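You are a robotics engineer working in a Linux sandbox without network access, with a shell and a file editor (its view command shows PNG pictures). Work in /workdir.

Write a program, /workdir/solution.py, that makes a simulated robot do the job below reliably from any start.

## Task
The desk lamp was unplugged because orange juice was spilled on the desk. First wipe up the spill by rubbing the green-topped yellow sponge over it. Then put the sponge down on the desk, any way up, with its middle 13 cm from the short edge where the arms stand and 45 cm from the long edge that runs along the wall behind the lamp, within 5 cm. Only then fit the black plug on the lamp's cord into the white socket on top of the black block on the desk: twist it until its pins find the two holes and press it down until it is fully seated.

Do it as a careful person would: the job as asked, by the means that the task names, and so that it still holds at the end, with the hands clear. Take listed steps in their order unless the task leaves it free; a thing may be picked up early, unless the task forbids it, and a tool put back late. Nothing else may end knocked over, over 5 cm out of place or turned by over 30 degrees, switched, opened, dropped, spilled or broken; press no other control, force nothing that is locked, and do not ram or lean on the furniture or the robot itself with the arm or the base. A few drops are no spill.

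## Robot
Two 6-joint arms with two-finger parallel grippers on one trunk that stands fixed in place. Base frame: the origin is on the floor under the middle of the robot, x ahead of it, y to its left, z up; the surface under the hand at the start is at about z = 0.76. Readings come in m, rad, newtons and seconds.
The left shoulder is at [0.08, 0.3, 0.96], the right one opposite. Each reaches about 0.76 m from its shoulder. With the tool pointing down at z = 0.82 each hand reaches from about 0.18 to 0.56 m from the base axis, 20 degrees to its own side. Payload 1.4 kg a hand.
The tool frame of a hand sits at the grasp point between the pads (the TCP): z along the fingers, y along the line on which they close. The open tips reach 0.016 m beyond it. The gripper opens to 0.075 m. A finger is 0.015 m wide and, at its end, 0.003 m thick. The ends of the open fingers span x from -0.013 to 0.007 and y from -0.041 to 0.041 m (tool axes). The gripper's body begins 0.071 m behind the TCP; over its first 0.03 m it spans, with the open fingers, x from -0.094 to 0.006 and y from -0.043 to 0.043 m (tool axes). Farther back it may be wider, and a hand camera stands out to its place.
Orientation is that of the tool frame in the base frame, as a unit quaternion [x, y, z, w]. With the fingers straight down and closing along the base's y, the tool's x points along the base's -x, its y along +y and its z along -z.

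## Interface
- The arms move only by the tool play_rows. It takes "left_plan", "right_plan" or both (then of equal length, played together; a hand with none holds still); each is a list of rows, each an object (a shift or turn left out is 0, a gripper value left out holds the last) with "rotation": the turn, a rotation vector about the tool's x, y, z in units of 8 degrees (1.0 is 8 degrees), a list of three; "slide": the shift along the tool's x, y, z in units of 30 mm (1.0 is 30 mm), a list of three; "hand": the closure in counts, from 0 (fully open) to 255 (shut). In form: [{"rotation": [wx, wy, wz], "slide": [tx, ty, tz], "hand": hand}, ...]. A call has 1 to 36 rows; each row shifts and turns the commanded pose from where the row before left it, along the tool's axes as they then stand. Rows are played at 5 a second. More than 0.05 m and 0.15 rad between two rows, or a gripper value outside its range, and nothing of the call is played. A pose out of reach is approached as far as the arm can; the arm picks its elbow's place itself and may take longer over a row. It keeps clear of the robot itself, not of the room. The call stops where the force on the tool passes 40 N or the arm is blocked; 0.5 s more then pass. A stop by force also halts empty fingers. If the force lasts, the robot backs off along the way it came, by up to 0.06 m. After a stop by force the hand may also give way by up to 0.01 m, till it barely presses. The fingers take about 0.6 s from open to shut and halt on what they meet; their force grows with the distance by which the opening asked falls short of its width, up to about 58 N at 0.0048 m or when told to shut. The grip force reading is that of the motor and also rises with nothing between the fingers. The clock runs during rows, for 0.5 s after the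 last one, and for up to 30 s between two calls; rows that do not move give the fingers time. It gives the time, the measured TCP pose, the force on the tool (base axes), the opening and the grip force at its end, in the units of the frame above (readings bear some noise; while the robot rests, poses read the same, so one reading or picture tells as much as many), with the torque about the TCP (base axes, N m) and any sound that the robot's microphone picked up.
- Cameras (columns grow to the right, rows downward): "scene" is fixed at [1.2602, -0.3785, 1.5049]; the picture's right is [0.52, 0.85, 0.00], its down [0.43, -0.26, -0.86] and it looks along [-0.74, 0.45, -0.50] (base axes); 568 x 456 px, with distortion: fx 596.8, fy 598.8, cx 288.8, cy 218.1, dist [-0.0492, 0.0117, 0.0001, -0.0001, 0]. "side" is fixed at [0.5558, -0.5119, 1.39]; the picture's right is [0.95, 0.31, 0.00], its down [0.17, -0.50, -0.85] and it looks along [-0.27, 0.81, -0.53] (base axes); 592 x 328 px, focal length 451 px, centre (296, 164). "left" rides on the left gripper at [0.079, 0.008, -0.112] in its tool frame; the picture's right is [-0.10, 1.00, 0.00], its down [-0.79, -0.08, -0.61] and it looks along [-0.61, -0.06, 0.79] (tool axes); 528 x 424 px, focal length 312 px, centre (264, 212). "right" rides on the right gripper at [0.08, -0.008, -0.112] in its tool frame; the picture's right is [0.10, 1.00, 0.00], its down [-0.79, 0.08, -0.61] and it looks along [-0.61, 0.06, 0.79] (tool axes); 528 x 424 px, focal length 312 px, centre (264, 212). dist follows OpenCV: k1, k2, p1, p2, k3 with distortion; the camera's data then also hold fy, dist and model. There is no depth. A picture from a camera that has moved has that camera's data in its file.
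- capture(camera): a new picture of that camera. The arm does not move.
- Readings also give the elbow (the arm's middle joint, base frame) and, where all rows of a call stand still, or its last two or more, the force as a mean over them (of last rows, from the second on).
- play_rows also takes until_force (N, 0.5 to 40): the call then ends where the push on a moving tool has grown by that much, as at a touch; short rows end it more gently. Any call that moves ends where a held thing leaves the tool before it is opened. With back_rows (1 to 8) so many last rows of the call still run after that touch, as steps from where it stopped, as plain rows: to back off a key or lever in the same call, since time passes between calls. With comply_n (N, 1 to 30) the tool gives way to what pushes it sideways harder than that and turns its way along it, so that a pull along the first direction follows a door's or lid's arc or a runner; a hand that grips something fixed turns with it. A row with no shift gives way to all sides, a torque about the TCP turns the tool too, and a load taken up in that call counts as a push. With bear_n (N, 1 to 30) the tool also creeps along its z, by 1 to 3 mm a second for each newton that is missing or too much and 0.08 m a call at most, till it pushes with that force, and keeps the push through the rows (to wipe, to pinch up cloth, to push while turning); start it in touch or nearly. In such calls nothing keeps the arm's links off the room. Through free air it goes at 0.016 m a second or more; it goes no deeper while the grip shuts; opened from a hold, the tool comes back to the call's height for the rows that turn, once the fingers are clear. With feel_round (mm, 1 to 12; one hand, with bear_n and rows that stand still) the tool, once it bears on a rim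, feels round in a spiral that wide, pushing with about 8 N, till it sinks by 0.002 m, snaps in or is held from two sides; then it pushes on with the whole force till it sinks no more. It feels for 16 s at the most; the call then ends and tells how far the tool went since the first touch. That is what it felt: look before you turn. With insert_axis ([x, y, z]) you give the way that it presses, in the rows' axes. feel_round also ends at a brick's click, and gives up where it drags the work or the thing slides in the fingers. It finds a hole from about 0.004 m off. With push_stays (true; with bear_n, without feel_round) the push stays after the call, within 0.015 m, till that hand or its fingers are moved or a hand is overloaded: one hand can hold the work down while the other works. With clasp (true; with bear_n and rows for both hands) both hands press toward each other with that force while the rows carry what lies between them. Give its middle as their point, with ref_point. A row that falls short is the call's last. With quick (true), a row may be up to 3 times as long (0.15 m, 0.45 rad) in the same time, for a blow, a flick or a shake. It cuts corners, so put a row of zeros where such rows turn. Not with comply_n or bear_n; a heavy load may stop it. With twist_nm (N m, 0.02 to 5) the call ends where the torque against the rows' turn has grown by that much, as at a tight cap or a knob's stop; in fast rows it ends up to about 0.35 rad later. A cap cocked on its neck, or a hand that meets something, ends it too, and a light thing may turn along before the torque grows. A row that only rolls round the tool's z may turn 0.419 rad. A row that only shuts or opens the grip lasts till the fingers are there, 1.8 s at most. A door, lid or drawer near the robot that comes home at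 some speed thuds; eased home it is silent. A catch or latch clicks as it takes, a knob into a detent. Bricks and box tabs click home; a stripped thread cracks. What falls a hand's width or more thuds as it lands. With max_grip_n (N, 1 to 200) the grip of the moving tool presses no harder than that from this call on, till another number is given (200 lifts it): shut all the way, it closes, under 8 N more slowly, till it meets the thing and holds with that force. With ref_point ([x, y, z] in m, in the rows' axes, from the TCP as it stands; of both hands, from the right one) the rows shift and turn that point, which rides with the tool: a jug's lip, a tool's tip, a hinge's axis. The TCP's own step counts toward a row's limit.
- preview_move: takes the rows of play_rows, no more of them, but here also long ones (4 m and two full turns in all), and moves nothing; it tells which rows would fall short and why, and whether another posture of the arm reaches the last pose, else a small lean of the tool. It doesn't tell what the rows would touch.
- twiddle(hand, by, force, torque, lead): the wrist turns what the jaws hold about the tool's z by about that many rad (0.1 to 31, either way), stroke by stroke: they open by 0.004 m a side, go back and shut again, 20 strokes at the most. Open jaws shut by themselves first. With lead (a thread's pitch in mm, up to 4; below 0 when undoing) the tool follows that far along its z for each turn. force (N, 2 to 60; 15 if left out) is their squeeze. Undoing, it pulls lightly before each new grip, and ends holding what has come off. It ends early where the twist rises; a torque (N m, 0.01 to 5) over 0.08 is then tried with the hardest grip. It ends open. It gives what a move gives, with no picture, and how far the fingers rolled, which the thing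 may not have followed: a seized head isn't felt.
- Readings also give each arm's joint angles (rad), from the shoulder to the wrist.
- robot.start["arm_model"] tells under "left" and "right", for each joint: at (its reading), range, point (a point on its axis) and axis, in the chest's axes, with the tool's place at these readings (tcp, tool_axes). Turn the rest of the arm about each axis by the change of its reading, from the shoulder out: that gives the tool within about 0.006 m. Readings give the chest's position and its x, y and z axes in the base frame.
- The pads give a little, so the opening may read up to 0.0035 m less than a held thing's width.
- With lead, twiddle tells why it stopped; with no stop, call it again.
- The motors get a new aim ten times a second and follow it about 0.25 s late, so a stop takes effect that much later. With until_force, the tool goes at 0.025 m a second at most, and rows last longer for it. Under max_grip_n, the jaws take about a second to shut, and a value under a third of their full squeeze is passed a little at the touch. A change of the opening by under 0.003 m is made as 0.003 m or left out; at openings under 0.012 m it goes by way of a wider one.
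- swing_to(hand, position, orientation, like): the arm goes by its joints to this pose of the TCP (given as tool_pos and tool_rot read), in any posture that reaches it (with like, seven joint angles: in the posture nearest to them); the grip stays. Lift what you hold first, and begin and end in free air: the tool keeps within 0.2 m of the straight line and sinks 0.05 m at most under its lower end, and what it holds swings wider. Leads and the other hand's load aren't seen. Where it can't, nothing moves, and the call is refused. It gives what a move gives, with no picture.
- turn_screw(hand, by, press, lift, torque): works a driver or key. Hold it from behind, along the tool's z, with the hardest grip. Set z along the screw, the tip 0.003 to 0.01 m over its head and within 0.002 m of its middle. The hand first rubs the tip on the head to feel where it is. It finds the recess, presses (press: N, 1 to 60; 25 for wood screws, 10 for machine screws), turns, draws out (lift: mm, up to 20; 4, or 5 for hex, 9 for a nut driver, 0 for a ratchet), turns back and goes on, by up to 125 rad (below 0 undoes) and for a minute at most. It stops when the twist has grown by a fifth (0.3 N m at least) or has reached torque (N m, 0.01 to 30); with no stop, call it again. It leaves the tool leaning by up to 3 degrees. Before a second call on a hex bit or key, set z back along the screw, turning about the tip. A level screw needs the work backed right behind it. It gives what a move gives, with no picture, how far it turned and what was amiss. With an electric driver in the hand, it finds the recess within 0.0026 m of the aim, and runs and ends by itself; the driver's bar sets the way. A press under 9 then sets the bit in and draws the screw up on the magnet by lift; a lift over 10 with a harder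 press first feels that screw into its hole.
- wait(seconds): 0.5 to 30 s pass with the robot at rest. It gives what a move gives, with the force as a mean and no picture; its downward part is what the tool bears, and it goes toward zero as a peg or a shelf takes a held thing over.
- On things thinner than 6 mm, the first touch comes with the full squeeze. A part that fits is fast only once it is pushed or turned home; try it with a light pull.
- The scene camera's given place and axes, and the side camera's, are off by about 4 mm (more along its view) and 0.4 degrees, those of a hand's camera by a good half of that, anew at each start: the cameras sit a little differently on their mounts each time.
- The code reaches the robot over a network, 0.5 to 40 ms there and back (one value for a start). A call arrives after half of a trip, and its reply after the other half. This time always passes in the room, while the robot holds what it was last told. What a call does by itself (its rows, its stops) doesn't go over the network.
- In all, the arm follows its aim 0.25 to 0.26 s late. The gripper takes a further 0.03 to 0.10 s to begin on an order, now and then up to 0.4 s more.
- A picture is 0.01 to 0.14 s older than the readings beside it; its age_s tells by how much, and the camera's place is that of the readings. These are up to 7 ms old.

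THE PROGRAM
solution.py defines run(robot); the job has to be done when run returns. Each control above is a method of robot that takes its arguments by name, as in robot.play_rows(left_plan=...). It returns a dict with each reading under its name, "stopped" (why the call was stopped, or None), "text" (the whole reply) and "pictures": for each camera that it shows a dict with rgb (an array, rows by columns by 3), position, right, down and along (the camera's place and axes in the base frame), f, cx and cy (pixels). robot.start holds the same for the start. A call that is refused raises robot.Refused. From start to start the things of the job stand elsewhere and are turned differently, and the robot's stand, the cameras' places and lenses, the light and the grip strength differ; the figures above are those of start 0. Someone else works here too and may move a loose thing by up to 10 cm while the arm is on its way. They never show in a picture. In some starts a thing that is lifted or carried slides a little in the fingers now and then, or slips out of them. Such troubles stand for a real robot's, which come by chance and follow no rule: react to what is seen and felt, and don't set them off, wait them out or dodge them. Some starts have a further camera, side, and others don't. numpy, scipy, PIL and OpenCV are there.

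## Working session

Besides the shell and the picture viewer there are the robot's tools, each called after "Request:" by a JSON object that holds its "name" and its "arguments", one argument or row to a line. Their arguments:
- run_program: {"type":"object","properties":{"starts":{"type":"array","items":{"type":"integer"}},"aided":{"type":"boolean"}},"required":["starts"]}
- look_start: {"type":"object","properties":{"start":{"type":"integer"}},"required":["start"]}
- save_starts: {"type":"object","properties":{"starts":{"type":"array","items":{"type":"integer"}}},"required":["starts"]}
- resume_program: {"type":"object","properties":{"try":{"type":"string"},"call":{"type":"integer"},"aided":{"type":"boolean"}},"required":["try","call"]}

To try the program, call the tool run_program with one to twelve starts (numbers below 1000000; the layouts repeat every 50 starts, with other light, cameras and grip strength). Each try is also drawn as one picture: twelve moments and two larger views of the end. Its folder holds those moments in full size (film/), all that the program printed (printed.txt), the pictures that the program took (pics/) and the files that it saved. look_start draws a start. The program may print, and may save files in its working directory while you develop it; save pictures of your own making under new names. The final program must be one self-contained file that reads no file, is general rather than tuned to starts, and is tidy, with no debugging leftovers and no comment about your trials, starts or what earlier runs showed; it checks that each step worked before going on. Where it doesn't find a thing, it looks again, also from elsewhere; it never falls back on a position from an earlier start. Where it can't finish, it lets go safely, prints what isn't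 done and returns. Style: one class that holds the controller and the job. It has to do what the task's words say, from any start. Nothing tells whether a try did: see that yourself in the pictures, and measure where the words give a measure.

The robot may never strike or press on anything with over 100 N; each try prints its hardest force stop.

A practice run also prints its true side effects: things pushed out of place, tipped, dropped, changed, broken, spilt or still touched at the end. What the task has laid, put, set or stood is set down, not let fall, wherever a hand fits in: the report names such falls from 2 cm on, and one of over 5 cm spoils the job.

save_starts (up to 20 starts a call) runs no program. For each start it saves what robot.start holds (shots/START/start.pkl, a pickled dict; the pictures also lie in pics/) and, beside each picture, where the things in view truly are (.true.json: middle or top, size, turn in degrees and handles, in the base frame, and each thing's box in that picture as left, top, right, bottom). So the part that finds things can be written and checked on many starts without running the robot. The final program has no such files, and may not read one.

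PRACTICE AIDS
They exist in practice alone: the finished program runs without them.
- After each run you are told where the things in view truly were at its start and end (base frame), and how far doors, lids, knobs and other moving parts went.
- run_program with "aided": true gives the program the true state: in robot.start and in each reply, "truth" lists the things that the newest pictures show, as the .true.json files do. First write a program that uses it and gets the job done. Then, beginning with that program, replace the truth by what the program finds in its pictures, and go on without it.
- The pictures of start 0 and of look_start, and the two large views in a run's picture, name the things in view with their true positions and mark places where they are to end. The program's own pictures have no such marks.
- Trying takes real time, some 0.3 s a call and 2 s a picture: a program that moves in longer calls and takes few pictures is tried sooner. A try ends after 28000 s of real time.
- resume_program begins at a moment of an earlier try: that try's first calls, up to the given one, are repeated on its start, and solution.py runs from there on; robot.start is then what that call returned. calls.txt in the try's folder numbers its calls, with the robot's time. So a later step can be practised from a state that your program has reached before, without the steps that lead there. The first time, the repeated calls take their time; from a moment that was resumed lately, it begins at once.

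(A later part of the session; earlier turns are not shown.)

```bash
cd /workdir && cat src/m_arm.py src/n_look.py
```

```text
class LampJob:
    """The controller of the two arms, and the job that it does with them."""

    def __init__(self, robot):
        self.robot = robot
        self.state = robot.start
        self.side = "left"
        self.aim = {side: self.read_pose(side) for side in SIDES}
        pictures = robot.start["pictures"]
        self.gains = {name: white_balance(picture) for name, picture in pictures.items()}
        self.first_views = {name: make_view(picture, self.gains[name]) for name, picture in pictures.items()}
        self.mount = {}
        for side in SIDES:
            (p, axes), view = self.aim[side], self.first_views[side]
            self.mount[side] = axes.T @ (view.p - p), axes.T @ view.axes
            mask_hand(view, (p, axes), self.state[side + "_grip_width"], 12)
        self.joint_error = np.zeros(6)
        self.camera_error = np.zeros(6)
        self.lead = np.zeros(6)
        self.shut = False
        self.views = []
        self.socket = None
        self.desk_azimuth = None
        self.corner = None
        self.bulky = None
        self.sponge = None
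        self.plug = None

    # -------------------------------------------------------------- kinematics

    def shoulder(self, side=None):
        point = self.robot.start["arm_model"][side or self.side]["point"][0]
        return np.array([point[0], point[1], 0.0]) + self.robot.start["chest position"]

    def radial(self, p):
        return azimuth_of(p - self.shoulder())

    def forward(self, q):
        """The tool's position and axes at these joint angles."""
        mirror = SIDES[self.side]
        angles = np.array([q[1], q[1] + q[2] - FOREARM_KINK, q[1] + q[2] + q[3]])
        links = np.array([UPPER_ARM, FOREARM, WRIST_LINK])
        swing = rot(UP * -mirror * q[0])
        axes = (swing @ rot([0, angles[2], 0]) @ rot([-mirror * (q[4] - np.pi / 2), 0, 0])
                @ rot(UP * -mirror * q[5]))
        wrist = swing @ [SHOULDER_OUT + links @ np.sin(angles), 0, links @ np.cos(angles)]
        return self.shoulder() + wrist + axes @ WRIST_TO_TCP, axes

    def inverse(self, p, axes):
        """Joint angles for tool poses, and how far (rad) they stay from the joints' limits."""
        mirror = SIDES[self.side]
        wrist = p - axes @ WRIST_TO_TCP - self.shoulder()
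        swing = azimuth_of(wrist)
        out, across = heading(swing), heading(swing + np.pi / 2)
        x, z = axes[..., 0], axes[..., 2]
        sideways = np.clip((z * across).sum(-1), -1, 1)
        link = unit(z - sideways[..., None] * across)
        pitch = np.arctan2((link * out).sum(-1), link[..., 2]) % (2 * np.pi)
        r = (wrist * out).sum(-1) - SHOULDER_OUT - WRIST_LINK * np.sin(pitch)
        h = wrist[..., 2] - WRIST_LINK * np.cos(pitch)
        cosine = (r * r + h * h - UPPER_ARM ** 2 - FOREARM ** 2) / (2 * UPPER_ARM * FOREARM)
        bend = np.arccos(np.clip(cosine, -1, 1))
        upper = np.arctan2(r, h) - np.arctan2(FOREARM * np.sin(bend), UPPER_ARM + FOREARM * np.cos(bend))
        unrolled = np.cross(across, link)
        roll = np.arctan2((np.cross(unrolled, x) * z).sum(-1), (unrolled * x).sum(-1))
        elbow = bend + FOREARM_KINK
        q = np.stack([-mirror * swing, upper, elbow, pitch - upper - elbow,
                      np.pi / 2 + mirror * np.arcsin(sideways), -mirror * roll], -1)
        limits = np.array(self.robot.start["arm_model"][self.side]["range"])[JOINTS]
        read = q - self.joint_error
        margin = np.minimum(read - limits[:, 0], limits[:, 1] - read).min(-1)
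        return q, np.minimum(margin, np.where(cosine < 1, bend - 0.2, 0.8 - cosine))

    def margin(self, p, axes):
        """How well the arm reaches tool poses; room between the hand and the robot's body counts like joint travel."""
        x, z = (np.asarray(p)[..., k, None] + axes[..., k, :] @ HAND_BALLS[:, :3].T for k in (0, 2))
        room = np.minimum(x - TRUNK_FRONT, np.maximum(x - STAND_FRONT, z - STAND_TOP)) - HAND_BALLS[:, 3]
        return np.minimum(self.inverse(p, axes)[1], 12.0 * room.min(-1))

    def read_pose(self, side=None):
        side = side or self.side
        return (np.array(self.state[side + "_tool_pos"]),
                Rotation.from_quat(self.state[side + "_tool_rot"]).as_matrix())

    def read_joints(self):
        return np.array(self.state[self.side + "_joint angles"])[JOINTS]

    def displaced(self, p, axes, q, change):
        """Where a pose that belongs to the joint angles q gets to when they change."""
        p0, axes0 = self.forward(q)
        p1, axes1 = self.forward(q + change)
        turn = axes1 @ axes0.T
        return p1 + turn @ (p - p0), turn @ axes

    def pose(self):
        """The calibrated pose of the tool."""
        return self.displaced(*self.read_pose(), self.read_joints(), self.joint_error)

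    def as_read(self, p, axes):
        """The pose that the readings show when the tool is truly at this one."""
        return self.displaced(p, axes, self.inverse(p, axes)[0], -self.joint_error)

    def opening(self):
        return self.state[self.side + "_grip_width"]

    def holding(self):
        return self.shut and self.opening() > 0.015

    def force(self):
        return np.array(self.state[self.side + "_wrist_force"])

    # ------------------------------------------------------------------ motion

    def play(self, poses, opening=None, **options):
        """Lead the commanded pose through these poses; tell whether all rows ran."""
        for first in range(0, len(poses), 36):
            part = poses[first:first + 36]
            rows, (p, axes) = [], self.aim[self.side]
            for p1, axes1 in part:
                rows.append({"slide": (axes.T @ (p1 - p) / 0.03).tolist(),
                             "rotation": (rotvec(axes.T @ axes1) / np.radians(8)).tolist()})
                if opening is not None:
                    rows[-1]["hand"] = int(round(255 * (1 - opening / FULL_OPENING)))
                p, axes = p1, axes1
            self.state = self.robot.play_rows(**{self.side + "_plan": rows}, **options)
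            self.aim[self.side] = part[-1]
            self.shut = self.shut if opening is None else opening == 0
            if self.state["stopped"] or "out of reach" in self.state["text"]:
                self.aim[self.side] = self.read_pose()
                return False
        return True

    @staticmethod
    def line(start, end, step=0.03, turn=0.12):
        """Poses along the straight way from one pose to another."""
        shift, twist = end[0] - start[0], rotvec(end[1] @ start[1].T)
        count = max(1, int(np.ceil(max(np.linalg.norm(shift) / step, np.linalg.norm(twist) / turn))))
        return [(start[0] + shift * k / count, rot(twist * k / count) @ start[1]) for k in range(1, count + 1)]

    def way(self, start, end, step):
        """The straight way, or the way by the joints where that leaves the arm's reach."""
        poses = self.line(start, end, step)
        way = [*map(np.array, zip(start, *poses))]
        q, margin = self.inverse(*way)[0], self.margin(*way)
        if margin.min() > min(margin[0], margin[-1], 0.1) - 0.05:
            return poses
        corners = [self.forward(angles) for angles in np.linspace(q[0], q[-1], len(poses) + 3)[1:-1]]
        corners = [start] + corners + [end]
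        return [pose for a, b in zip(corners, corners[1:]) for pose in self.line(a, b, step)]

    def move(self, p, axes=None, within=None, step=0.03, **options):
        """Go to a pose; with a tolerance, aim off until the soft joints are there."""
        goal = self.as_read(np.asarray(p, float), self.pose()[1] if axes is None else axes)
        if not self.play(self.way(self.aim[self.side], goal, step), **options):
            return False
        return within is None or self.settle(goal, within)

    def settle(self, goal, within):
        for attempt in range(6):
            now, aim = self.read_pose(), self.aim[self.side]
            miss, twist = goal[0] - now[0], rotvec(goal[1] @ now[1].T)
            if np.linalg.norm(miss) < within:
                break
            gain = 1.0 if attempt == 0 else 0.8
            lead = limited(aim[0] + gain * miss - goal[0], 0.025)
            if not self.play(self.line(aim, (goal[0] + lead, rot(gain * twist) @ aim[1]))):
                return False
        return True

    def grip(self, opening, **options):
        self.play([self.aim[self.side]] * 2, opening, **options)

    def rest(self, rows=2):
        return self.play([self.aim[self.side]] * rows)

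    def follow(self, corners, step, turn=0.12, **options):
        """Lead the commanded pose along straight lines through these poses."""
        corners = [self.aim[self.side]] + corners
        return self.play([pose for a, b in zip(corners, corners[1:]) for pose in self.line(a, b, step, turn)], **options)

    def come_to(self, goal, via):
        """Come to a pose of the readings by way of these offsets, aiming off by the lead that the joints need."""
        aim = goal[0] + self.lead[:3], rot(self.lead[3:]) @ goal[1]
        return self.follow([(aim[0] + offset, aim[1]) for offset in via] + [aim, aim], 0.008)

    def learn_lead(self, goal, gain):
        """Add a share of the present miss to the lead: on the same way, the joints' friction leaves the same miss."""
        now = self.read_pose()
        lead = self.lead + gain * np.r_[goal[0] - now[0], rotvec(goal[1] @ now[1].T)]
        self.lead = np.r_[limited(lead[:3], 0.014), limited(lead[3:], 0.06)]

    def approach(self, p, axes, via, within):
        """Come to a pose again and again until the tool is there, or is held off."""
        goal, miss = self.as_read(p, axes), None
        for attempt in range(4):
            if not self.come_to(goal, via):
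                return False
            before, miss = miss, goal[0] - self.read_pose()[0]
            if np.linalg.norm(miss) < within or attempt and np.linalg.norm(miss - before) < 0.3 * np.linalg.norm(before):
                break
            self.learn_lead(goal, 0.7 if attempt else 0.9)
        return True

    def bearing(self, pose, point, force):
        """The pose to command so that, held at this pose, the soft joints put a force on a point of the tool."""
        q = self.inverse(*pose)[0]
        places = np.array([p + axes @ point for p, axes in map(self.forward, q + 1e-4 * np.eye(7, 6))])
        limits = np.array(self.robot.start["arm_model"][self.side]["range"])[JOINTS]
        aim = q + (places[:6] - places[6]) / 1e-4 @ force / JOINT_STIFFNESS
        return self.forward(np.clip(aim, limits[:, 0] + 0.03, limits[:, 1] - 0.03))

    def bear(self, point, force, rows=None, **options):
        """Build a force up, or let it down, on what the tool rests against."""
        ends = [self.inverse(*pose)[0] for pose in (self.aim[self.side], self.bearing(self.read_pose(), point, force))]
        rows = rows or 1 + int(abs(ends[1] - ends[0]).max() / 0.04)
        poses = [self.forward(q) for q in np.linspace(*ends, rows + 1)[1:]]
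        scale = 3 if options.get("quick") else 1
        return self.follow(poses + poses[-1:], 0.048 * scale, 0.145 * scale, **options)

    def reachable(self, p, axes):
        """The pose, leant outward as far as it takes for the arm to reach it."""
        across = heading(self.radial(p) + np.pi / 2)
        options = np.array([rot(-lean * across) @ axes for lean in np.arange(0.0, 0.7, 0.05)])
        return p, options[np.minimum(self.margin(p, options), 0.08).argmax()]

    def overpass(self, ends, height, load):
        """The corners above two poses between which the hand and its load pass the things on the desk."""
        def room(poses):
            return self.clearance(*map(np.array, zip(*poses)), self.opening(), sponge=load is not SPONGE_BALLS,
                                  plug=load is not PLUG_BALLS, load=load).min()

        for rise in np.arange(0.0, 0.1, 0.015):
            over = [self.reachable(np.r_[p[:2], max(p[2], height + rise)], axes) for p, axes in ends]
            if self.bulky is None or room(self.way(*over, 0.02)) > min(0.012, room(over) - 0.002):
                break
        return over

    def travel(self, p, axes, height=SAFE_Z, load=None, within=None, step=0.03, **options):
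        """Go up, over and down to a pose, as low as this height and the things on the desk allow."""
        ends = [self.pose(), (p, axes)]
        near = np.linalg.norm((p - ends[0][0])[:2]) < 0.02 and np.linalg.norm(rotvec(axes @ ends[0][1].T)) < 0.2
        over = [] if near else self.overpass(ends, height, load)
        for corner in [corner for corner, end in zip(over, ends) if corner[0][2] > end[0][2]] + ends[1:]:
            goal = self.as_read(*corner)
            self.play(self.way(self.aim[self.side], goal, step), **options)
            if self.state["stopped"] or np.linalg.norm(self.read_pose()[0] - goal[0]) > 0.04:
                return False
        return within is None or self.settle(goal, within)

    def let_go(self, opening=FULL_OPENING, back=None):
        """Stop pressing, open the fingers, draw them back, and rise."""
        self.bear(np.zeros(3), -UP)
        self.play([self.aim[self.side]] * 3, opening)
        p, axes = self.pose()
        back = p + (-APPROACH * axes[:, 2] if back is None else back)
        self.move(back, axes, step=0.012)
        self.move(np.r_[back[:2], max(back[2], SAFE_Z)], axes)

    # ------------------------------------------------- looking and calibrating

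    def place(self, view):
        """Put a hand camera's view where the calibration says that it was."""
        view.tool = p, axes = self.displaced(*view.read, view.joints, self.joint_error)
        shift, turn = self.mount[self.side]
        view.p = p + axes @ (shift + self.camera_error[:3])
        view.axes = axes @ rot(self.camera_error[3:]) @ turn

    def look(self):
        view = make_view(self.robot.capture(camera=self.side)["pictures"][self.side], self.gains[self.side])
        shift, turn = self.mount[self.side]
        axes = view.axes @ turn.T
        view.read, view.joints = (view.p - axes @ shift, axes), self.read_joints()
        view.opening, view.marks = self.opening(), None
        self.place(view)
        mask_hand(view, view.tool, view.opening, 4)
        self.views.append(view)
        return view

    def look_from(self, target, swing, lean, height):
        """Picture a place, as nearly as the arm can from the side and slant that are asked."""
        options = product((1.0, 0.75, 0.5, 0.25, 0.0), np.arange(0, 60, 5))
        for share, extra in sorted(options, key=lambda option: option[1] + 40 * (1 - option[0])):
            axes = leaning(self.radial(target) + np.radians(swing * share), np.radians(min(lean + extra, 60)))
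            gaze, camera = axes @ GAZE, axes @ self.mount[self.side][0]
            p = target - gaze * (target[2] - height - camera[2]) / gaze[2] - camera
            if self.margin(p, axes) > 0.15 and self.wall_room(p, axes) > 0.005:
                break
        else:
            return None
        self.travel(p, axes, opening=FULL_OPENING)
        self.rest(1)
        return self.look()

    def wall_room(self, p, axes):
        """How far the wrist stays from the wall."""
        if self.socket is None:
            return np.ones(np.shape(p)[:-1])
        return WALL_BEHIND_SOCKET - WRIST_RADIUS - (p - axes @ WRIST_TO_TCP - self.socket) @ heading(self.desk_azimuth + np.pi / 2)

    def mark_socket(self, view, guess, span):
        view.marks = socket_marks(view, guess, span)
        return view.marks is not None

    def fingertips(self):
        """The tips of the open fingers, with the pixels at which most views show them."""
        (shift, turn), first = self.mount[self.side], self.first_views[self.side]
        camera, tips = Record(**{**vars(first), "p": shift, "axes": turn}), []
        wide = [first] + [view for view in self.views if view.opening > FULL_OPENING - 0.001]
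        for tip in FINGERTIPS:
            found = [find_fingertip(view, project(camera, tip)) for view in wide[:20]]
            found = np.reshape([pixel for pixel in found if pixel is not None], (-1, 2))
            if len(found) >= 2 and np.median(abs(found - np.median(found, 0))) < 1:
                tips.append((tip, np.median(found, 0)))
        return tips

    def calibrate(self):
        """Fit the joints' and the camera's errors to all views of the socket and of the fingertips."""
        marked = [view for view in self.views if view.marks]
        spread = np.r_[np.radians([1, 1, 1, 3, 3, 3]), [0.003] * 3, np.radians([0.3] * 3)]
        tips = self.fingertips()

        def misfit(x):
            self.joint_error, self.camera_error = np.split(x[:12] * spread, 2)
            parts = [x[:12], x[15:]]
            for view, play in zip(marked, x[15:].reshape(-1, 3)):
                self.place(view)
                parts.append(socket_misfit(view, view.marks, np.r_[x[12:14], SOCKET_Z] + 0.001 * play, x[14]))
            p, axes = marked[0].tool
            parts += [(project(marked[0], p + axes @ tip) - pixel) / 0.5 for tip, pixel in tips]
            return np.concatenate(parts)

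        start = np.r_[np.r_[self.joint_error, self.camera_error] / spread, self.socket[:2], self.desk_azimuth,
                      np.zeros(3 * len(marked))]
        scale = np.r_[np.ones(12), 0.003, 0.003, 0.02, np.ones(3 * len(marked))]
        fit = least_squares(misfit, start, x_scale=scale, loss="soft_l1", f_scale=2.0, max_nfev=25)
        misfit(fit.x)
        self.socket, self.desk_azimuth = np.r_[fit.x[12:14], SOCKET_Z], fit.x[14]
        for view in self.views:
            self.place(view)
        return fit

    def find_socket(self, candidates):
        """Look at the likely places until one shows the socket, then at that from several sides."""
        for guess, swing in product(candidates, (0, 30)):
            view = self.look_from(guess, swing, 15, 0.94)
            if view and self.mark_socket(view, guess, 0.06):
                break
        else:
            raise GiveUp("the socket was not found")
        holes = on_plane(view, view.marks.holes, SOCKET_Z)
        self.socket = holes.mean(0)
        self.desk_azimuth = self.radial(guess) + wrap(azimuth_of(holes[1] - holes[0]) - self.radial(guess), np.pi)
        self.calibrate()
        for swing, lean in ((-35, 30), (0, 45), (55, 40), (25, 15)):
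            view = self.look_from(self.socket, swing, lean, 0.91)
            if view and self.mark_socket(view, self.socket, 0.03):
                self.calibrate()
        if sum(view.marks is not None for view in self.views) < 2:
            raise GiveUp("the socket could not be measured")

    def choose_arm(self, socket):
        """Take the arm that is nearer to the socket, and draw the other one back."""
        nearer, idle = sorted(SIDES, key=lambda side: np.linalg.norm(socket - self.shoulder(side)))
        self.side = idle
        self.park()
        self.side = nearer

    def park(self):
        self.travel(self.shoulder() + [0.23, 0.0, 0.03], leaning(0.0, 0.0), SAFE_Z + 0.05)
```

```bash
cd /workdir && cat src/o_room.py src/p_sponge.py src/q_plan.py
```

```text
    # -------------------------------------------------------------------- room

    def desk_axes(self):
        """Along the desk away from the arms, and across it toward the wall."""
        return heading(self.desk_azimuth), heading(self.desk_azimuth + np.pi / 2)

    def fixed_views(self):
        return [view for name, view in self.first_views.items() if name not in SIDES]

    def fresh_views(self):
        """New pictures from the fixed cameras."""
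        return [make_view(self.robot.capture(camera=name)["pictures"][name], self.gains[name])
                for name in self.first_views if name not in SIDES]

    def find_corner(self):
        """Measure where the desk's short edge meets the long edge by the wall."""
        along, across = self.desk_axes()
        origin = np.r_[self.socket[:2], DESK_Z]
        beside = np.r_[np.linspace(-0.28, -0.09, 35), np.linspace(0.11, 0.22, 25)]
        for target in (origin - 0.3 * along - 0.3 * across, origin - 0.3 * along, origin - 0.15 * along):
            self.look_from(target, 0, 0, 0.99)
            views = self.views + self.fixed_views()
            long = edge_distance(views, origin, across, np.outer(beside, along), (0.04, 0.3))
            short = edge_distance(views, origin, -along, np.outer(np.linspace(-0.5, 0.03, 60), across), (0.1, 0.6))
            if long and short:
                self.corner = origin + long * across - short * along
                return
        raise GiveUp("the desk's edges were not found")

    def map_desk(self):
        """Keep how far each place on the desk is from bulky things other than the socket and the sponge."""
        along, across = self.desk_axes()
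        points = level_grid(self.corner + 0.35 * (along - across) + 0.005 * UP, 0.35, 0.005, self.desk_azimuth)
        bulky = bulky_things(self.views + self.fixed_views(), points) & (self.block_distance(points) > 0.05)
        bulky &= box_distance(points, self.sponge.middle, self.sponge.yaw, SPONGE_SIZE / 2) > 0.04
        self.bulky = 0.005 * cv2.distanceTransform((~bulky).astype(np.uint8), cv2.DIST_L2, 3)

    def block_distance(self, points):
        rise = (SOCKET_Z - DESK_Z) * UP
        return np.minimum(box_distance(points, self.socket - rise, self.desk_azimuth, rise + [PLATE_HALF, PLATE_HALF, 0]),
                          box_distance(points, self.socket - 1.16 * rise, self.desk_azimuth, rise + [BLOCK_HALF, BLOCK_HALF, 0]))

    def room_distance(self, points, sponge=True):
        """How far points are from the wall and from what stands on the desk, the plug aside."""
        along, across = self.desk_axes()
        cells = np.clip(np.rint(np.stack([(points - self.corner) @ along, (points - self.corner) @ across + 0.7]) / 0.005), 0, 140)
        beside = self.bulky[tuple(cells.astype(int))]
        distances = [np.hypot(beside, np.maximum(points[..., 2] - DESK_Z - BULKY_HEIGHT, 0)), self.block_distance(points),
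                     WALL_BEHIND_SOCKET - (points - self.socket) @ across]
        if sponge:
            distances.append(box_distance(points, self.sponge.middle, self.sponge.yaw, SPONGE_SIZE / 2))
        return np.min(distances, 0)

    @staticmethod
    def hand_balls(p, axes, opening, load):
        """The centres and radii of balls that cover the fingers, what they hold, and the hand at these poses."""
        finger = FINGER_BALLS + [0.0, opening / 2, 0.0, 0.0]
        balls = np.vstack([finger, finger * [1, -1, 1, 1]] + [load] * (load is not None) + [HAND_BALLS])
        return np.asarray(p)[..., None, :] + balls[:, :3] @ np.swapaxes(axes, -1, -2), balls[:, 3]

    def clearance(self, p, axes, opening, sponge=True, plug=False, load=None):
        """How far the hand stays from the room; its fingers may come down to the desk."""
        centres, radii = self.hand_balls(p, axes, opening, load)
        distance = self.room_distance(centres, sponge)
        above = centres[..., 2] - DESK_Z + 0.008 * (np.arange(len(radii)) < 2 * len(FINGER_BALLS))
        if plug and self.plug is not None:
            distance = np.minimum(distance, box_distance(centres, np.r_[middle_of(self.plug)[:2], DESK_Z], 0.0, [0.025, 0.025, 0.09]))
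        return np.minimum((np.minimum(distance, above) - radii).min(-1), self.wall_room(p, axes))

    # -------------------------------------------------------- sponge and spill

    def find_sponge(self, guess):
        """Look for the sponge where it was last thought to be, then wherever the other cameras show it."""
        for attempt, swing in enumerate((0, -40, 30, 0, -40, 30)):
            view = self.look_from([guess[0], guess[1], DESK_Z], swing, 0, 0.99 if attempt % 3 == 0 else 0.96)
            sponge = view and fit_sponge(view, guess, 0.13)
            if sponge:
                self.sponge = sponge
                return view
            guess = sponge_candidates([*filter(None, [view]), *self.fresh_views()])[attempt // 4][0]
        raise GiveUp("the sponge was not found")

    def sponge_goal(self):
        along, across = self.desk_axes()
        return self.corner + GOAL_FROM_SHORT_EDGE * along - GOAL_FROM_LONG_EDGE * across + UP * SPONGE_SIZE[2] / 2

    def best_azimuth(self, places, lean, near):
        """The azimuth in which the hand, holding the sponge, best reaches all of these places, and its merit."""
        azimuths = self.radial(places[0]) + np.radians(np.arange(-90, 91, 10))
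        axes = leaning(azimuths, lean)[:, None]
        merit = np.minimum(self.margin(places, axes) / 0.25, self.clearance(places, axes, 0.05, False, True) / 0.015)
        merit = np.minimum(merit.min(1), 1.0) - 0.05 * abs(wrap(azimuths - near)) - 0.1 * abs(azimuths - azimuths[9])
        return azimuths[merit.argmax()], merit.max()

    def plan_sponge(self, errands):
        """The pose in which to take the sponge by its long sides so that the hand also reaches these places."""
        plans = []
        for flip, lean, shift in product((0.0, np.pi), np.radians(np.arange(0, 51, 5)), (0.0, 0.012)):
            azimuth = self.sponge.yaw + flip
            axes = leaning(azimuth, lean)
            offset = UP * (0.016 * np.cos(lean) - 0.005) - heading(azimuth) * (0.01 * np.sin(lean) + shift)
            way = self.sponge.middle + offset + np.outer([0.0, 1.0], 0.02 * UP - 0.05 * axes[:, 2])
            merits = [self.margin(way, axes).min() / 0.2, self.clearance(way, axes, FULL_OPENING, False, True).min() / 0.012]
            for place in errands:
                nearer = np.r_[place[:2], way[0, 2]] - heading(self.radial(place)) * (0.01 * np.sin(lean) + shift)
                merits.append(self.best_azimuth(nearer[None], lean, self.radial(place))[1])
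            plans.append((min(*merits, 1.0) + 0.2 * min(merits[0], 1.0) - 0.15 * abs(lean - 0.45) - 8 * shift, flip, lean, offset))
        _, flip, lean, offset = max(plans, key=lambda plan: plan[0])
        return Record(azimuth=self.sponge.yaw + flip, lean=lean, offset=offset)

    def take_sponge(self, errands):
        """Pick the sponge up; tell how it sits in the hand."""
        for attempt in range(6):
            if attempt:
                self.find_sponge(self.sponge.middle)
            plan = self.plan_sponge(errands)
            axes = leaning(plan.azimuth, plan.lean)
            self.travel(self.sponge.middle + plan.offset + 0.02 * UP - 0.05 * axes[:, 2], axes, opening=FULL_OPENING, within=0.005)
            seen = fit_sponge(self.look(), self.sponge.middle, 0.05)
            if seen is None or np.linalg.norm(seen.middle - self.sponge.middle) > 0.02:
                continue
            turn = wrap(seen.yaw - plan.azimuth, np.pi)
            self.sponge, axes, self.lead = seen, rot(UP * turn) @ axes, np.zeros(6)
            p = seen.middle + rot(UP * turn) @ plan.offset
            if self.approach(p + 0.018 * UP - 0.022 * axes[:, 2], axes, [0.005 * UP - 0.01 * axes[:, 2]], 0.003):
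                seen = fit_sponge(self.look(), seen.middle, 0.03)
                if seen is not None and np.linalg.norm(seen.middle - self.sponge.middle) > 0.008:
                    continue
                if self.approach(p, axes, [], 0.004):
                    self.grip(0.0, max_grip_n=SPONGE_GRIP)
                    if 0.02 < self.opening() < 0.064:
                        p, axes = self.pose()
                        return Record(lean=plan.lean, middle=axes.T @ (self.sponge.middle - p) * [1, 0, 1])
            self.let_go(back=0.04 * UP)
        raise GiveUp("the sponge could not be picked up")

    def bring_sponge(self, hold, middle, axes):
        """Carry the sponge low over the desk and lower it onto a place; tell whether it is still in the hand."""
        p = middle - axes @ hold.middle
        arrived = self.travel(p + 0.012 * UP, axes, p[2] + 0.018, SPONGE_BALLS, step=0.02)
        self.sponge.middle = np.r_[(self.pose()[0] + self.pose()[1] @ hold.middle)[:2], middle[2]]
        return arrived and self.follow([self.bearing(self.as_read(p, axes), hold.middle, -2 * UP)] * 2, 0.008) and self.holding()

    def wipe(self, hold, juice, force):
        """Rub the sponge to and fro over the juice; tell whether it stayed in the hand."""
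        middle = np.r_[(juice.min(0) + juice.max(0))[:2] / 2, DESK_Z + SPONGE_SIZE[2] / 2]
        around = middle + 0.04 * heading(np.arange(4) * np.pi / 2)
        azimuth, _ = self.best_azimuth(around, hold.lean, azimuth_of(self.pose()[1][:, 1]) - np.pi / 2)
        axes, frame = leaning(azimuth, hold.lean), rot(UP * azimuth)
        local = (juice - middle) @ frame
        low, high = local.min(0), local.max(0)
        along = (low[0] + high[0]) / 2 + max((high[0] - low[0]) / 2 - 0.02, 0.012) * np.array([-1, 1])
        across = (low[1] + high[1]) / 2 + max((high[1] - low[1]) / 2 + 0.005, 0.03) * np.array([-1, 1, -1])
        stops = [self.free_for_sponge(hold, middle + frame @ [lane, side, 0.0], middle, azimuth) for lane in along for side in across]
        if not self.bring_sponge(hold, stops[0], axes):
            return False
        depth = 0.003
        for stroke in (stops[:3], stops[3:], stops[:3], stops[3:]):
            poses = [self.as_read(stop - axes @ hold.middle - depth * UP, axes) for stop in stroke]
            self.follow([self.bearing(pose, hold.middle, -force * UP) for pose in poses], 0.015)
            self.sponge.middle = np.r_[(self.pose()[0] + self.pose()[1] @ hold.middle)[:2], middle[2]]
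            if self.state["stopped"] or not self.holding():
                return False
            depth += np.clip(0.0005 * (force - self.force()[2]), -0.002, 0.002)
        return True

    def free_for_sponge(self, hold, stop, middle, azimuth):
        """The place nearest to the end of a stroke that the arm reaches with the sponge clear of the block and the plug."""
        axes = leaning(azimuth, hold.lean)
        for share in np.linspace(1, 0, 11):
            place = middle + share * (stop - middle)
            rim = sponge_corners(place, azimuth)[::2]
            rim = np.vstack([rim, (rim[:, None] + rim[None]).reshape(-1, 3) / 2])
            beside_plug = self.plug is None or box_distance(middle_of(self.plug), place, azimuth, SPONGE_SIZE * [0.5, 0.5, 9]) > 0.025
            if beside_plug and self.room_distance(rim, sponge=False).min() > 0.006 and self.margin(place - axes @ hold.middle, axes) > 0.05:
                break
        return place

    def put_sponge_down(self, hold):
        """Set the sponge down where it belongs and let go of it."""
        goal = self.sponge_goal()
        azimuth, _ = self.best_azimuth(goal[None], hold.lean, azimuth_of(self.pose()[1][:, 1]) - np.pi / 2)
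        self.bring_sponge(hold, goal, leaning(azimuth, hold.lean))

    def look_for_juice(self, place, half, least, spill=None):
        """The points of the desk round a place that are wet; with a spill, only those near it."""
        along, across = self.desk_axes()
        points = level_grid([place[0], place[1], DESK_Z], half, 0.002, self.desk_azimuth)
        views = [self.look_from(points[len(points) // 2, len(points) // 2], swing, 0, 0.99) for swing in (-25, 25)]
        views = [*filter(None, views), *self.fresh_views()]
        allowed = ((points - self.corner) @ along > 0.008) & (self.room_distance(points, sponge=False) > 0.008)
        if spill is not None:
            allowed &= cKDTree(spill).query(points)[0] < 0.035
        return find_juice(views, points, allowed, self.sponge, least)

    def clean_up(self):
        """Wipe until the desk looks dry, and leave the sponge in its place."""
        along, across = self.desk_axes()
        for place in (self.sponge.middle, self.socket - 0.1 * along - 0.2 * across, self.socket - 0.3 * across):
            juice = self.look_for_juice(place, 0.2, 0.0004)
            if len(juice):
                break
        else:
            raise GiveUp("the spill was not found")
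        spill, wipes = juice, 0
        for _ in range(8):
            hold = self.take_sponge([self.sponge_goal(), juice.mean(0)] if len(juice) else [self.sponge_goal()])
            if len(juice) == 0 or self.wipe(hold, juice, 5.0 + 2.0 * wipes):
                wipes += len(juice) > 0
                self.put_sponge_down(hold)
            self.let_go(back=0.04 * UP)
            self.find_sponge(self.sponge.middle)
            if len(juice) and wipes:
                juice = self.look_for_juice(spill.mean(0), 0.13, 0.00012 * wipes ** 2, spill)
            if len(juice) == 0 and np.linalg.norm(self.sponge.middle - self.sponge_goal()) < 0.025:
                return
        raise GiveUp("juice is left on the desk" if len(juice) else "the sponge is not in its place")

    # ------------------------------------------------------ planning for the plug

    def pick_merit(self, plug, grasps):
        """For each grasp, how well the hand can take the plug so; 1 is with room to spare, below 0 it cannot."""
        p, axes = tool_at(plug.face, plug.axes, grasps)
        before = p - APPROACH * axes[..., 2]
        way = np.stack([p, before, before + 0.04 * UP])
        merit = np.minimum(self.margin(np.stack([p, before, p + 0.04 * UP]), axes).min(0) / 0.18, 1.0)
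        for opening in np.unique(grasps.opening):
            same = (grasps.opening == opening) & (merit > -1)
            merit[same] = np.minimum(merit[same], self.clearance(way[:, same], axes[same], opening).min(0) / 0.01)
        return merit - np.minimum(cord_pinch(p, axes, plug.cord) / 0.025, 0.8)

    def socket_axes(self, flip):
        return rot(UP * (self.desk_azimuth + flip * np.pi))

    @staticmethod
    def way_off(axes):
        """The step that takes the open fingers off the upright plug and out from under its cord."""
        return 0.012 * UP - 0.028 * unit(axes[..., 2] * [1, 1, 0])

    def socket_merit(self, grasps):
        """For each grasp, how well the hand can fit the plug, and which way round; by its ring it only goes half in."""
        merits, gap = [], np.outer(np.where(grasps.neck, 0.0, 0.011), UP)
        for flip in (0, 1):
            p, axes = tool_at(self.socket + gap, self.socket_axes(flip), grasps)
            reach = self.margin(np.stack([p, p + 0.045 * UP - gap]), axes).min(0) / 0.18
            room = np.minimum(self.clearance(p, axes, 0.036) + 0.006 * ~grasps.neck, self.wall_room(p + self.way_off(axes), axes) + 0.006)
            aside = abs(wrap(azimuth_of(axes[..., 1]) - np.pi / 2 - self.radial(self.socket)))
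            merits.append(np.minimum(np.minimum(reach, room / 0.006), 1.0) - 0.08 * aside)
        return np.max(merits, 0), np.argmax(merits, 0)

    def plan_plug(self, plug, grasps, fitting):
        """The best of these grasps both for taking the plug and for fitting it, and its merit."""
        taking = self.pick_merit(plug, grasps)
        merit = (np.minimum(taking, fitting) + 0.1 * (taking + fitting - 2)
                 - 0.25 * abs(grasps.lean - 0.9) - 0.1 * ~grasps.neck)
        return merit.argmax(), merit.max()

    def better_places(self, plug, grasps, fitting):
        """Poses on the desk to which the plug could be moved, with the merit of going on from each."""
        along, across = self.desk_axes()
        onward, middle = unit(along + 0.4 * across), middle_of(plug)
        upright = moved_plug(plug, 0.0, rotvec(rot(UP * azimuth_of(np.cross(UP, onward))) @ plug.axes.T))
        turns = np.radians(np.arange(-180, 180, 15))
        attitudes = [(plug, 0.1 * abs(turns)), (upright, 0.1 + 0.2 * abs(np.sin(turns)))]
        spots = [self.socket - back * along - out * across for back, out in ((0.12, 0.1), (0.08, 0.15), (0.02, 0.15))]
        good = np.nonzero(fitting > 0.3)[0][::2]
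        places = []
        for spot, (attitude, costs) in product(spots + [middle] * int(self.room_distance(middle) > 0.025), attitudes):
            ring = [resting_plug(spot, rot(turn * UP) @ attitude.axes, onward) for turn in turns]
            merits = np.maximum([self.plan_plug(place, pick(grasps, good), fitting[good])[1] for place in ring], -1.0)
            merits = (merits + minimum_filter1d(merits, 3, mode="wrap")) / 2 - costs
            for place, merit in zip(ring, merits):
                place.merit = merit - 0.5 * np.linalg.norm(place.face - plug.face) - 0.3 * max(-place.axes[:, 2] @ onward, 0.0)
            places += ring
        return places

    def plan_shift(self, places, holds, taking):
        """The best of these holds for moving the plug, the place to move it to, and the merit of the plan."""
        plans = []
        for place in places:
            ease = np.minimum(taking, self.pick_merit(Record(face=place.face, axes=place.axes, cord=place.face[None]), holds))
            ease -= 0.1 * abs(np.sin(holds.lean) - 0.8)
            merit = min(ease.max() + 0.15, 0.75) + 3 * min(ease.max() - 0.15, 0.0) + place.merit - 0.75
            plans.append((merit, pick(holds, ease.argmax()), place))
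        return max(plans, key=lambda plan: plan[0])

    def shift_holds(self, plug):
        """The holds, of any slant, by which the plug is best taken off the desk, and their merits."""
        holds = plug_grasps(range(25, 91, 5), range(-110, 111, 10), 6)
        taking = self.pick_merit(plug, holds)
        keep = np.argsort(-taking)[:400:2]
        return pick(holds, keep), taking[keep]
```

```bash
cd /workdir && cat src/r_plug.py src/s_fit.py src/t_job.py
```

```text
    # --------------------------------------------------------- finding the plug

    def measure_plug(self, guess, floor):
        """Picture a place from several sides and fit the plug that rests there; None if there is none."""
        views, raised, plug = [], floor > DESK_Z, None
        for swing, lean, height in ((-40, 20, 0.92), (40, 20, 0.92), (0, 45, 0.9), (-35, 50, 0.89), (35, 50, 0.89)):
            views += filter(None, [self.look_from(guess, swing, lean, height + 0.02 * raised)])
            if len(views) < 2:
                continue
            if not raised:
                points = level_grid([guess[0], guess[1], floor], 0.05, 0.003)
                guess = plug_candidates([*map(self.over_desk, views)], points, self.room_distance(points + 0.02 * UP) > 0.004, 1)[0][0]
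            starts = search_plug(views, guess, 0.036 if raised else 0.015, floor) + [plug] * (plug is not None)
            fits = [fit_plug(views, start, [0.01] * 3 + [0.3] * 3 + [0.0004], play=0.0012) for start in starts]
            plug = max(fits, key=lambda fit: fit.match)
            roll_plug(views, plug, lambda pins: -abs(pins[:, 2]))
            resting = abs(plug.face[2] - floor - rest_height(plug.axes)) < 0.008
            if len(views) >= 3 and (plug.match < 0.42 or plug.match > 0.62 and plug.sure > 0.4 and resting):
                break
        if len(views) < 2 or plug.match < 0.5:
            return None
        plug.cord = trace_cord(views, plug, self.desk_axes()[0])
        return plug

    def over_desk(self, view):
        """The part of a view that has the desk behind it, and not the socket."""
        along, across = self.desk_axes()
        pixels = np.moveaxis(np.indices(view.clear.shape)[::-1], 0, -1)[::4, ::4] + 1.5
        points = on_plane(view, pixels, DESK_Z) - self.corner
        keep = (points @ along > 0.003) & (points @ across < -0.003)
        for z in (DESK_Z, SOCKET_Z - 0.01):
            keep &= self.block_distance(on_plane(view, pixels, z)) > 0.002
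        return Record(**{**vars(view), "clear": view.clear * cv2.resize(keep.astype(np.float32), view.clear.shape[::-1])})

    def plug_spots(self, views):
        """Places on the desk where the views show something like the plug, best first."""
        along, across = self.desk_axes()
        points = level_grid(self.corner + 0.3 * (along - across), 0.29, 0.004, self.desk_azimuth)
        allowed = (self.room_distance(points + 0.02 * UP) > 0.004) & (np.linalg.norm(points - self.socket, axis=-1) < 0.36)
        spots = plug_candidates([self.over_desk(view) for view in views], points, allowed, 5)
        spots = [(spot, value + 0.15 * search_plug(views[:1], spot, 0.015, DESK_Z)[0].score) for spot, value in spots]
        return sorted(spots, key=lambda spot: -spot[1])

    def plug_guesses(self):
        """Places where the plug may rest, each with the height of what it rests on."""
        along, across = self.desk_axes()
        if self.plug is not None and self.block_distance(middle_of(self.plug) * [1, 1, 0] + DESK_Z * UP) > 0.01:
            yield np.r_[middle_of(self.plug)[:2], DESK_Z + 0.026], DESK_Z
        for swing, target in ((0, -0.14 * across), (35, -0.04 * across), (-35, -0.2 * across)):
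            views = [*filter(None, [self.look_from(self.socket - 0.05 * along + target, swing, 0, 0.99)]), *self.fresh_views()]
            white, weight = gather(views, level_grid(self.socket, 0.036, 0.002, self.desk_azimuth), whiteness)
            if white.sum() < 0.8 * weight.sum() and self.plug is not None:
                yield self.socket + 0.02 * UP, SOCKET_Z
            for guess, _ in self.plug_spots(views)[:2]:
                yield guess, DESK_Z

    def find_plug(self):
        for guess, floor in self.plug_guesses():
            plug = self.measure_plug(guess, floor)
            if plug:
                self.plug = plug
                return plug
        raise GiveUp("the plug was not found")

    def plug_in_socket(self):
        """The plug if it stands in the socket, with the gap that is left under its face; else None."""
        views = [*filter(None, (self.look_from(self.socket + 0.01 * UP, swing, 60, 0.87) for swing in (25, -10)))]
        seen = [*filter(None, (measure_gap(view, self.socket, self.desk_azimuth) for view in views))]
        if not seen:
            return None
        plug = max(seen, key=lambda plug: plug.match)
        plug.gap, plug.faces = np.mean([each.gap for each in seen]), [plug.face] * len(views)
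        plug.cord = trace_cord(views, plug, self.desk_axes()[0])
        return plug if plug.match > 0.42 and plug.gap < PIN_LENGTH - 0.003 else None

    # ---------------------------------------------------------- moving the plug

    def refit_plug(self, plug, span):
        """The plug's pose by one more picture from close by, or None if it is no longer there."""
        view = self.look()
        shifts = [np.zeros(3)] + [span * sign * view.axes[:, k] for k in (0, 1) for sign in (-1, 1)]
        fits = [fit_plug([view], moved_plug(plug, shift), [0.002] * 3 + [0.03] * 3 + [0.0001], expected=plug) for shift in shifts]
        fit = max(fits, key=lambda fit: fit.score)
        if fit.match > 0.4:
            return Record(**{**vars(plug), **vars(fit)})
        body = project(view, plug.face + np.outer(np.linspace(0.004, 0.034, 8), plug.axes[:, 2]))
        return plug if sample(wood_of(view), body).mean() < 0.2 else None

    def take_plug(self, plug, grasp):
        """Close the fingers on the plug; give its pose in the tool's frame, or None."""
        p, axes = tool_at(plug.face, plug.axes, grasp)
        self.travel(p - APPROACH * axes[:, 2], axes, opening=grasp.opening, within=0.004)
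        self.lead, back = np.zeros(6), -0.012 * axes[:, 2]
        for short in (0.02, 0.0, 0.0, None):
            plug = self.refit_plug(plug, 0.003)
            if plug is None:
                break
            p, axes = tool_at(plug.face, plug.axes, grasp)
            if short is None or np.linalg.norm((p - self.pose()[0]) @ axes / [0.002, 0.004, 0.003]) < 1:
                self.grip(0.0, max_grip_n=200)
                if abs(self.opening() - grasp.width) > 0.005:
                    break
                p, axes = self.pose()
                hold = Record(face=(plug.face - p) @ axes, axes=axes.T @ plug.axes, swell=plug.swell)
                return moved_plug(hold, -middle_of(hold) * [0, 1, 0])
            if not self.approach(p - short * axes[:, 2], axes, [back], 0.002):
                break
        self.let_go(grasp.opening)
        return None

    @staticmethod
    def carrying(hold, face, axes):
        """Where the tool has to be for the plug that it holds to have this pose."""
        tool = axes @ hold.axes.T
        return face - tool @ hold.face, tool

    def held(self, hold):
        """The pose of the plug in the hand, in the base frame."""
        p, axes = self.pose()
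        return Record(face=p + axes @ hold.face, axes=axes @ hold.axes)

    def carry_plug(self, hold, p, axes):
        """Take the plug to a pose of the tool, no higher than need be; tell whether it is still in the hand."""
        arrived = self.travel(p, axes, DESK_Z + 0.06, PLUG_BALLS, step=0.02) and self.rest(1)
        self.plug = self.held(hold)
        return arrived and self.holding()

    def inspect_plug(self, hold, rolls):
        """Measure how the plug sits in the hand, with the bare desk behind it; None if it is lost."""
        along, across = self.desk_axes()
        p = self.socket - 0.06 * along - 0.13 * across + 0.03 * UP
        leans = np.radians(np.arange(0, 61, 5))
        axes = leaning(self.radial(p), leans)
        axes = axes[np.minimum(self.margin(p, axes), 0.2).argmax()]
        if not self.carry_plug(hold, p, axes):
            return None
        view = self.look()
        return Record(**vars(fit_held_plug([view], hold, rolls)), view=view)

    def lay_plug(self, hold, place, opening):
        """Set the held plug down on the desk and let go of it."""
        p, axes = self.carrying(hold, place.face, place.axes)
        if self.carry_plug(hold, p + 0.015 * UP, axes):
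            self.lead = np.zeros(6)
            self.approach(p + 0.004 * UP, axes, [0.011 * UP], 0.003)
            self.follow([(self.aim[self.side][0] - 0.006 * UP, self.aim[self.side][1])] * 2, 0.004)
            self.plug = self.held(hold)
        self.let_go(opening)

    # --------------------------------------------------------- fitting the plug

    def hover(self, hold, holes, axes, height, within):
        """Hold the plug with its pins so high above the holes, coming from above."""
        aside = 0.008 * heading(self.radial(holes) - np.pi / 2)
        p, tool = self.carrying(hold, holes + (PIN_LENGTH + height) * UP, axes)
        return self.approach(p, tool, [0.015 * UP, 0.015 * UP + aside, 0.015 * UP], within) and self.holding()

    def sight(self, hold):
        """Picture the held plug over the socket; give its seat in the hand and the middle of the socket."""
        view = self.look()
        seen = fit_held_plug([view], hold, [0.0])
        if np.linalg.norm(tips_of(seen) - tips_of(hold)) > 0.0035 and seen.match > 0.4:
            hold = seen
        self.plug = self.held(hold)
        socket = view.p[2] > SOCKET_Z + 0.03 and track_socket(mask_plug(view, self.plug.face, self.plug.axes), self.socket, self.desk_azimuth)
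        return hold, socket.middle if socket and np.linalg.norm(socket.middle - self.socket) < 0.007 else self.socket

    def twist_down(self, hold, force, twist):
        """Bear straight down on the plug, and twist it to and fro."""
        (p, axes), point = self.read_pose(), middle_of(hold)
        turns = [rot(UP * twist * share) @ axes for share in (0, 1, -1, 1, -1, 0, 0)]
        return self.follow([self.bearing((p + (axes - turned) @ point, turned), point, -force * UP) for turned in turns], 0.015, 0.05)

    def seek_holes(self, hold, flip):
        """Set the pins down on the socket, here and there, until they sink in; give the plug's seat in the hand, or None."""
        axes, self.lead = self.socket_axes(flip), np.zeros(6)
        if not (self.carry_plug(hold, *self.carrying(hold, self.socket + 0.045 * UP, axes))
                and self.hover(hold, self.socket, axes, 0.012, 0.002)):
            return None
        hold, holes = self.sight(hold)
        frame = rot(UP * azimuth_of(self.pose()[1][:, 2]))
        for along, across, turn in SEARCH_PATTERN:
            if not self.hover(hold, holes + frame @ [along, across, 0.0], rot(UP * turn) @ axes, 0.005, 0.001):
                return None
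            self.follow([(self.aim[self.side][0] - 0.0075 * UP, self.aim[self.side][1])] * 2, 0.004)
            self.twist_down(hold, 6.0, 0.08)
            self.twist_down(hold, 12.0, 0.04)
            self.bear(middle_of(hold), -2.0 * UP)
            if not self.holding():
                return None
            hold, _ = self.sight(hold)
            off = tips_of(self.plug) - holes
            if off[2] < -0.004 and np.linalg.norm(off[:2]) < 0.015:
                return hold
        return None

    def press_home(self, hold, forces):
        """Press the plug down, harder with each stroke, until it snaps in."""
        for force in forces:
            self.bear(middle_of(hold), -force * UP, *[3] * (force > 20), quick=force > 20)
            if "snap" in self.state["text"] or not self.holding():
                break

    def fit_held(self, hold, grasp):
        """Put the plug that is in the hand into the socket; tell whether its pins went in."""
        for rolls in ((0, -15, 15, -30, 30), range(-90, 90, 15)):
            hold = self.holding() and self.inspect_plug(hold, np.radians(rolls))
            merit, flip = self.socket_merit(as_grasps(hold, grasp)) if hold else ([-1.0], None)
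            if merit[0] < -0.5:
                break
            seated = self.seek_holes(hold, flip[0])
            if seated:
                self.press_home(seated, PRESSES if grasp.neck else PRESSES[:1])
                return True
        return False

    def leave_plug(self, grasp):
        self.let_go(grasp.opening + 0.008, self.way_off(self.pose()[1]))

    def press_again(self, plug):
        """Take the plug that stands in the socket by its neck and press it home."""
        grasps = plug_grasps(range(25, 86, 5), (), 10)
        aside = abs(wrap(azimuth_of((plug.axes @ grasps.axes)[..., 1]) - np.pi / 2 - self.radial(self.socket)))
        grasp = pick(grasps, (self.pick_merit(plug, grasps) - 0.2 * aside - 0.2 * abs(grasps.lean - 0.7)).argmax())
        hold = self.take_plug(plug, grasp)
        if hold:
            self.twist_down(hold, 12.0, 0.03)
            self.press_home(hold, PRESSES)
            self.leave_plug(grasp)

    def bring_plug(self, grasps, fitting):
        """Take the plug to the socket, or else to a pose from which that is easier."""
        plug = self.find_plug()
        best, merit = self.plan_plug(plug, grasps, fitting)
        grasp, place = pick(grasps, best), None
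        if merit < 0.45:
            shift = self.plan_shift(self.better_places(plug, grasps, fitting), *self.shift_holds(plug))
            if shift[0] > merit + 0.1:
                merit, grasp, place = shift
        if merit < -1.0:
            raise GiveUp("the plug lies where the hand cannot take it")
        hold = self.take_plug(plug, grasp)
        if hold is None:
            return
        if place is None and self.fit_held(hold, grasp) or not self.holding():
            self.leave_plug(grasp)
        else:
            place = place or self.plan_shift(self.better_places(plug, grasps, fitting), as_grasps(hold, grasp), np.ones(1))[2]
            self.lay_plug(hold, place, grasp.opening)

    def plug_in(self):
        """Fit the plug into the socket, until the pictures show no gap under it."""
        grasps = plug_grasps(range(25, 86, 5), range(25, 71, 5), 5)
        fitting = self.socket_merit(grasps)[0]
        grasps, fitting = pick(grasps, fitting > -0.2), fitting[fitting > -0.2]
        if len(fitting) == 0:
            raise GiveUp("the socket is out of reach")
        entered = None
        for _ in range(14):
            if entered:
                self.press_again(entered)
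            else:
                self.bring_plug(grasps, fitting)
            entered = np.linalg.norm((self.plug.face - self.socket)[:2]) < 0.05 and self.plug_in_socket()
            if entered and entered.gap < 0.002:
                return
        raise GiveUp("the plug is not fully seated" if entered else "the plug is not in the socket")

    # --------------------------------------------------------------- whole job

    def survey(self):
        """Find the socket, which also calibrates the arm, and then the other things of the job."""
        views = list(self.first_views.values())
        sponge = sponge_candidates(views)[0][0]
        sockets = sorted((place for place, _ in socket_candidates(views)), key=lambda place: np.linalg.norm(place - sponge) > 0.45)
        self.choose_arm(sockets[0])
        self.find_socket(sockets)
        self.find_sponge(sponge)
        self.find_corner()
        self.map_desk()
        self.find_plug()

    def withdraw(self):
        """Lower whatever is still in the hand until it rests, let go of it, and draw the arm back."""
        if self.holding():
            p, axes = self.pose()
            self.move(np.r_[p[:2], DESK_Z + 0.02], axes, step=0.005, until_force=8)
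        if self.shut:
            self.let_go()
        self.park()

    def run(self):
        steps = [("look the desk over", self.survey), ("wipe up the spill and put the sponge away", self.clean_up),
                 ("fit the plug", self.plug_in)]
        try:
            while steps:
                steps[0][1]()
                steps.pop(0)
            print("The job is done.")
        except (GiveUp, self.robot.Refused) as trouble:
            print(f"Not done: {'; '.join(name for name, _ in steps)} ({trouble}).")
        self.withdraw()
```

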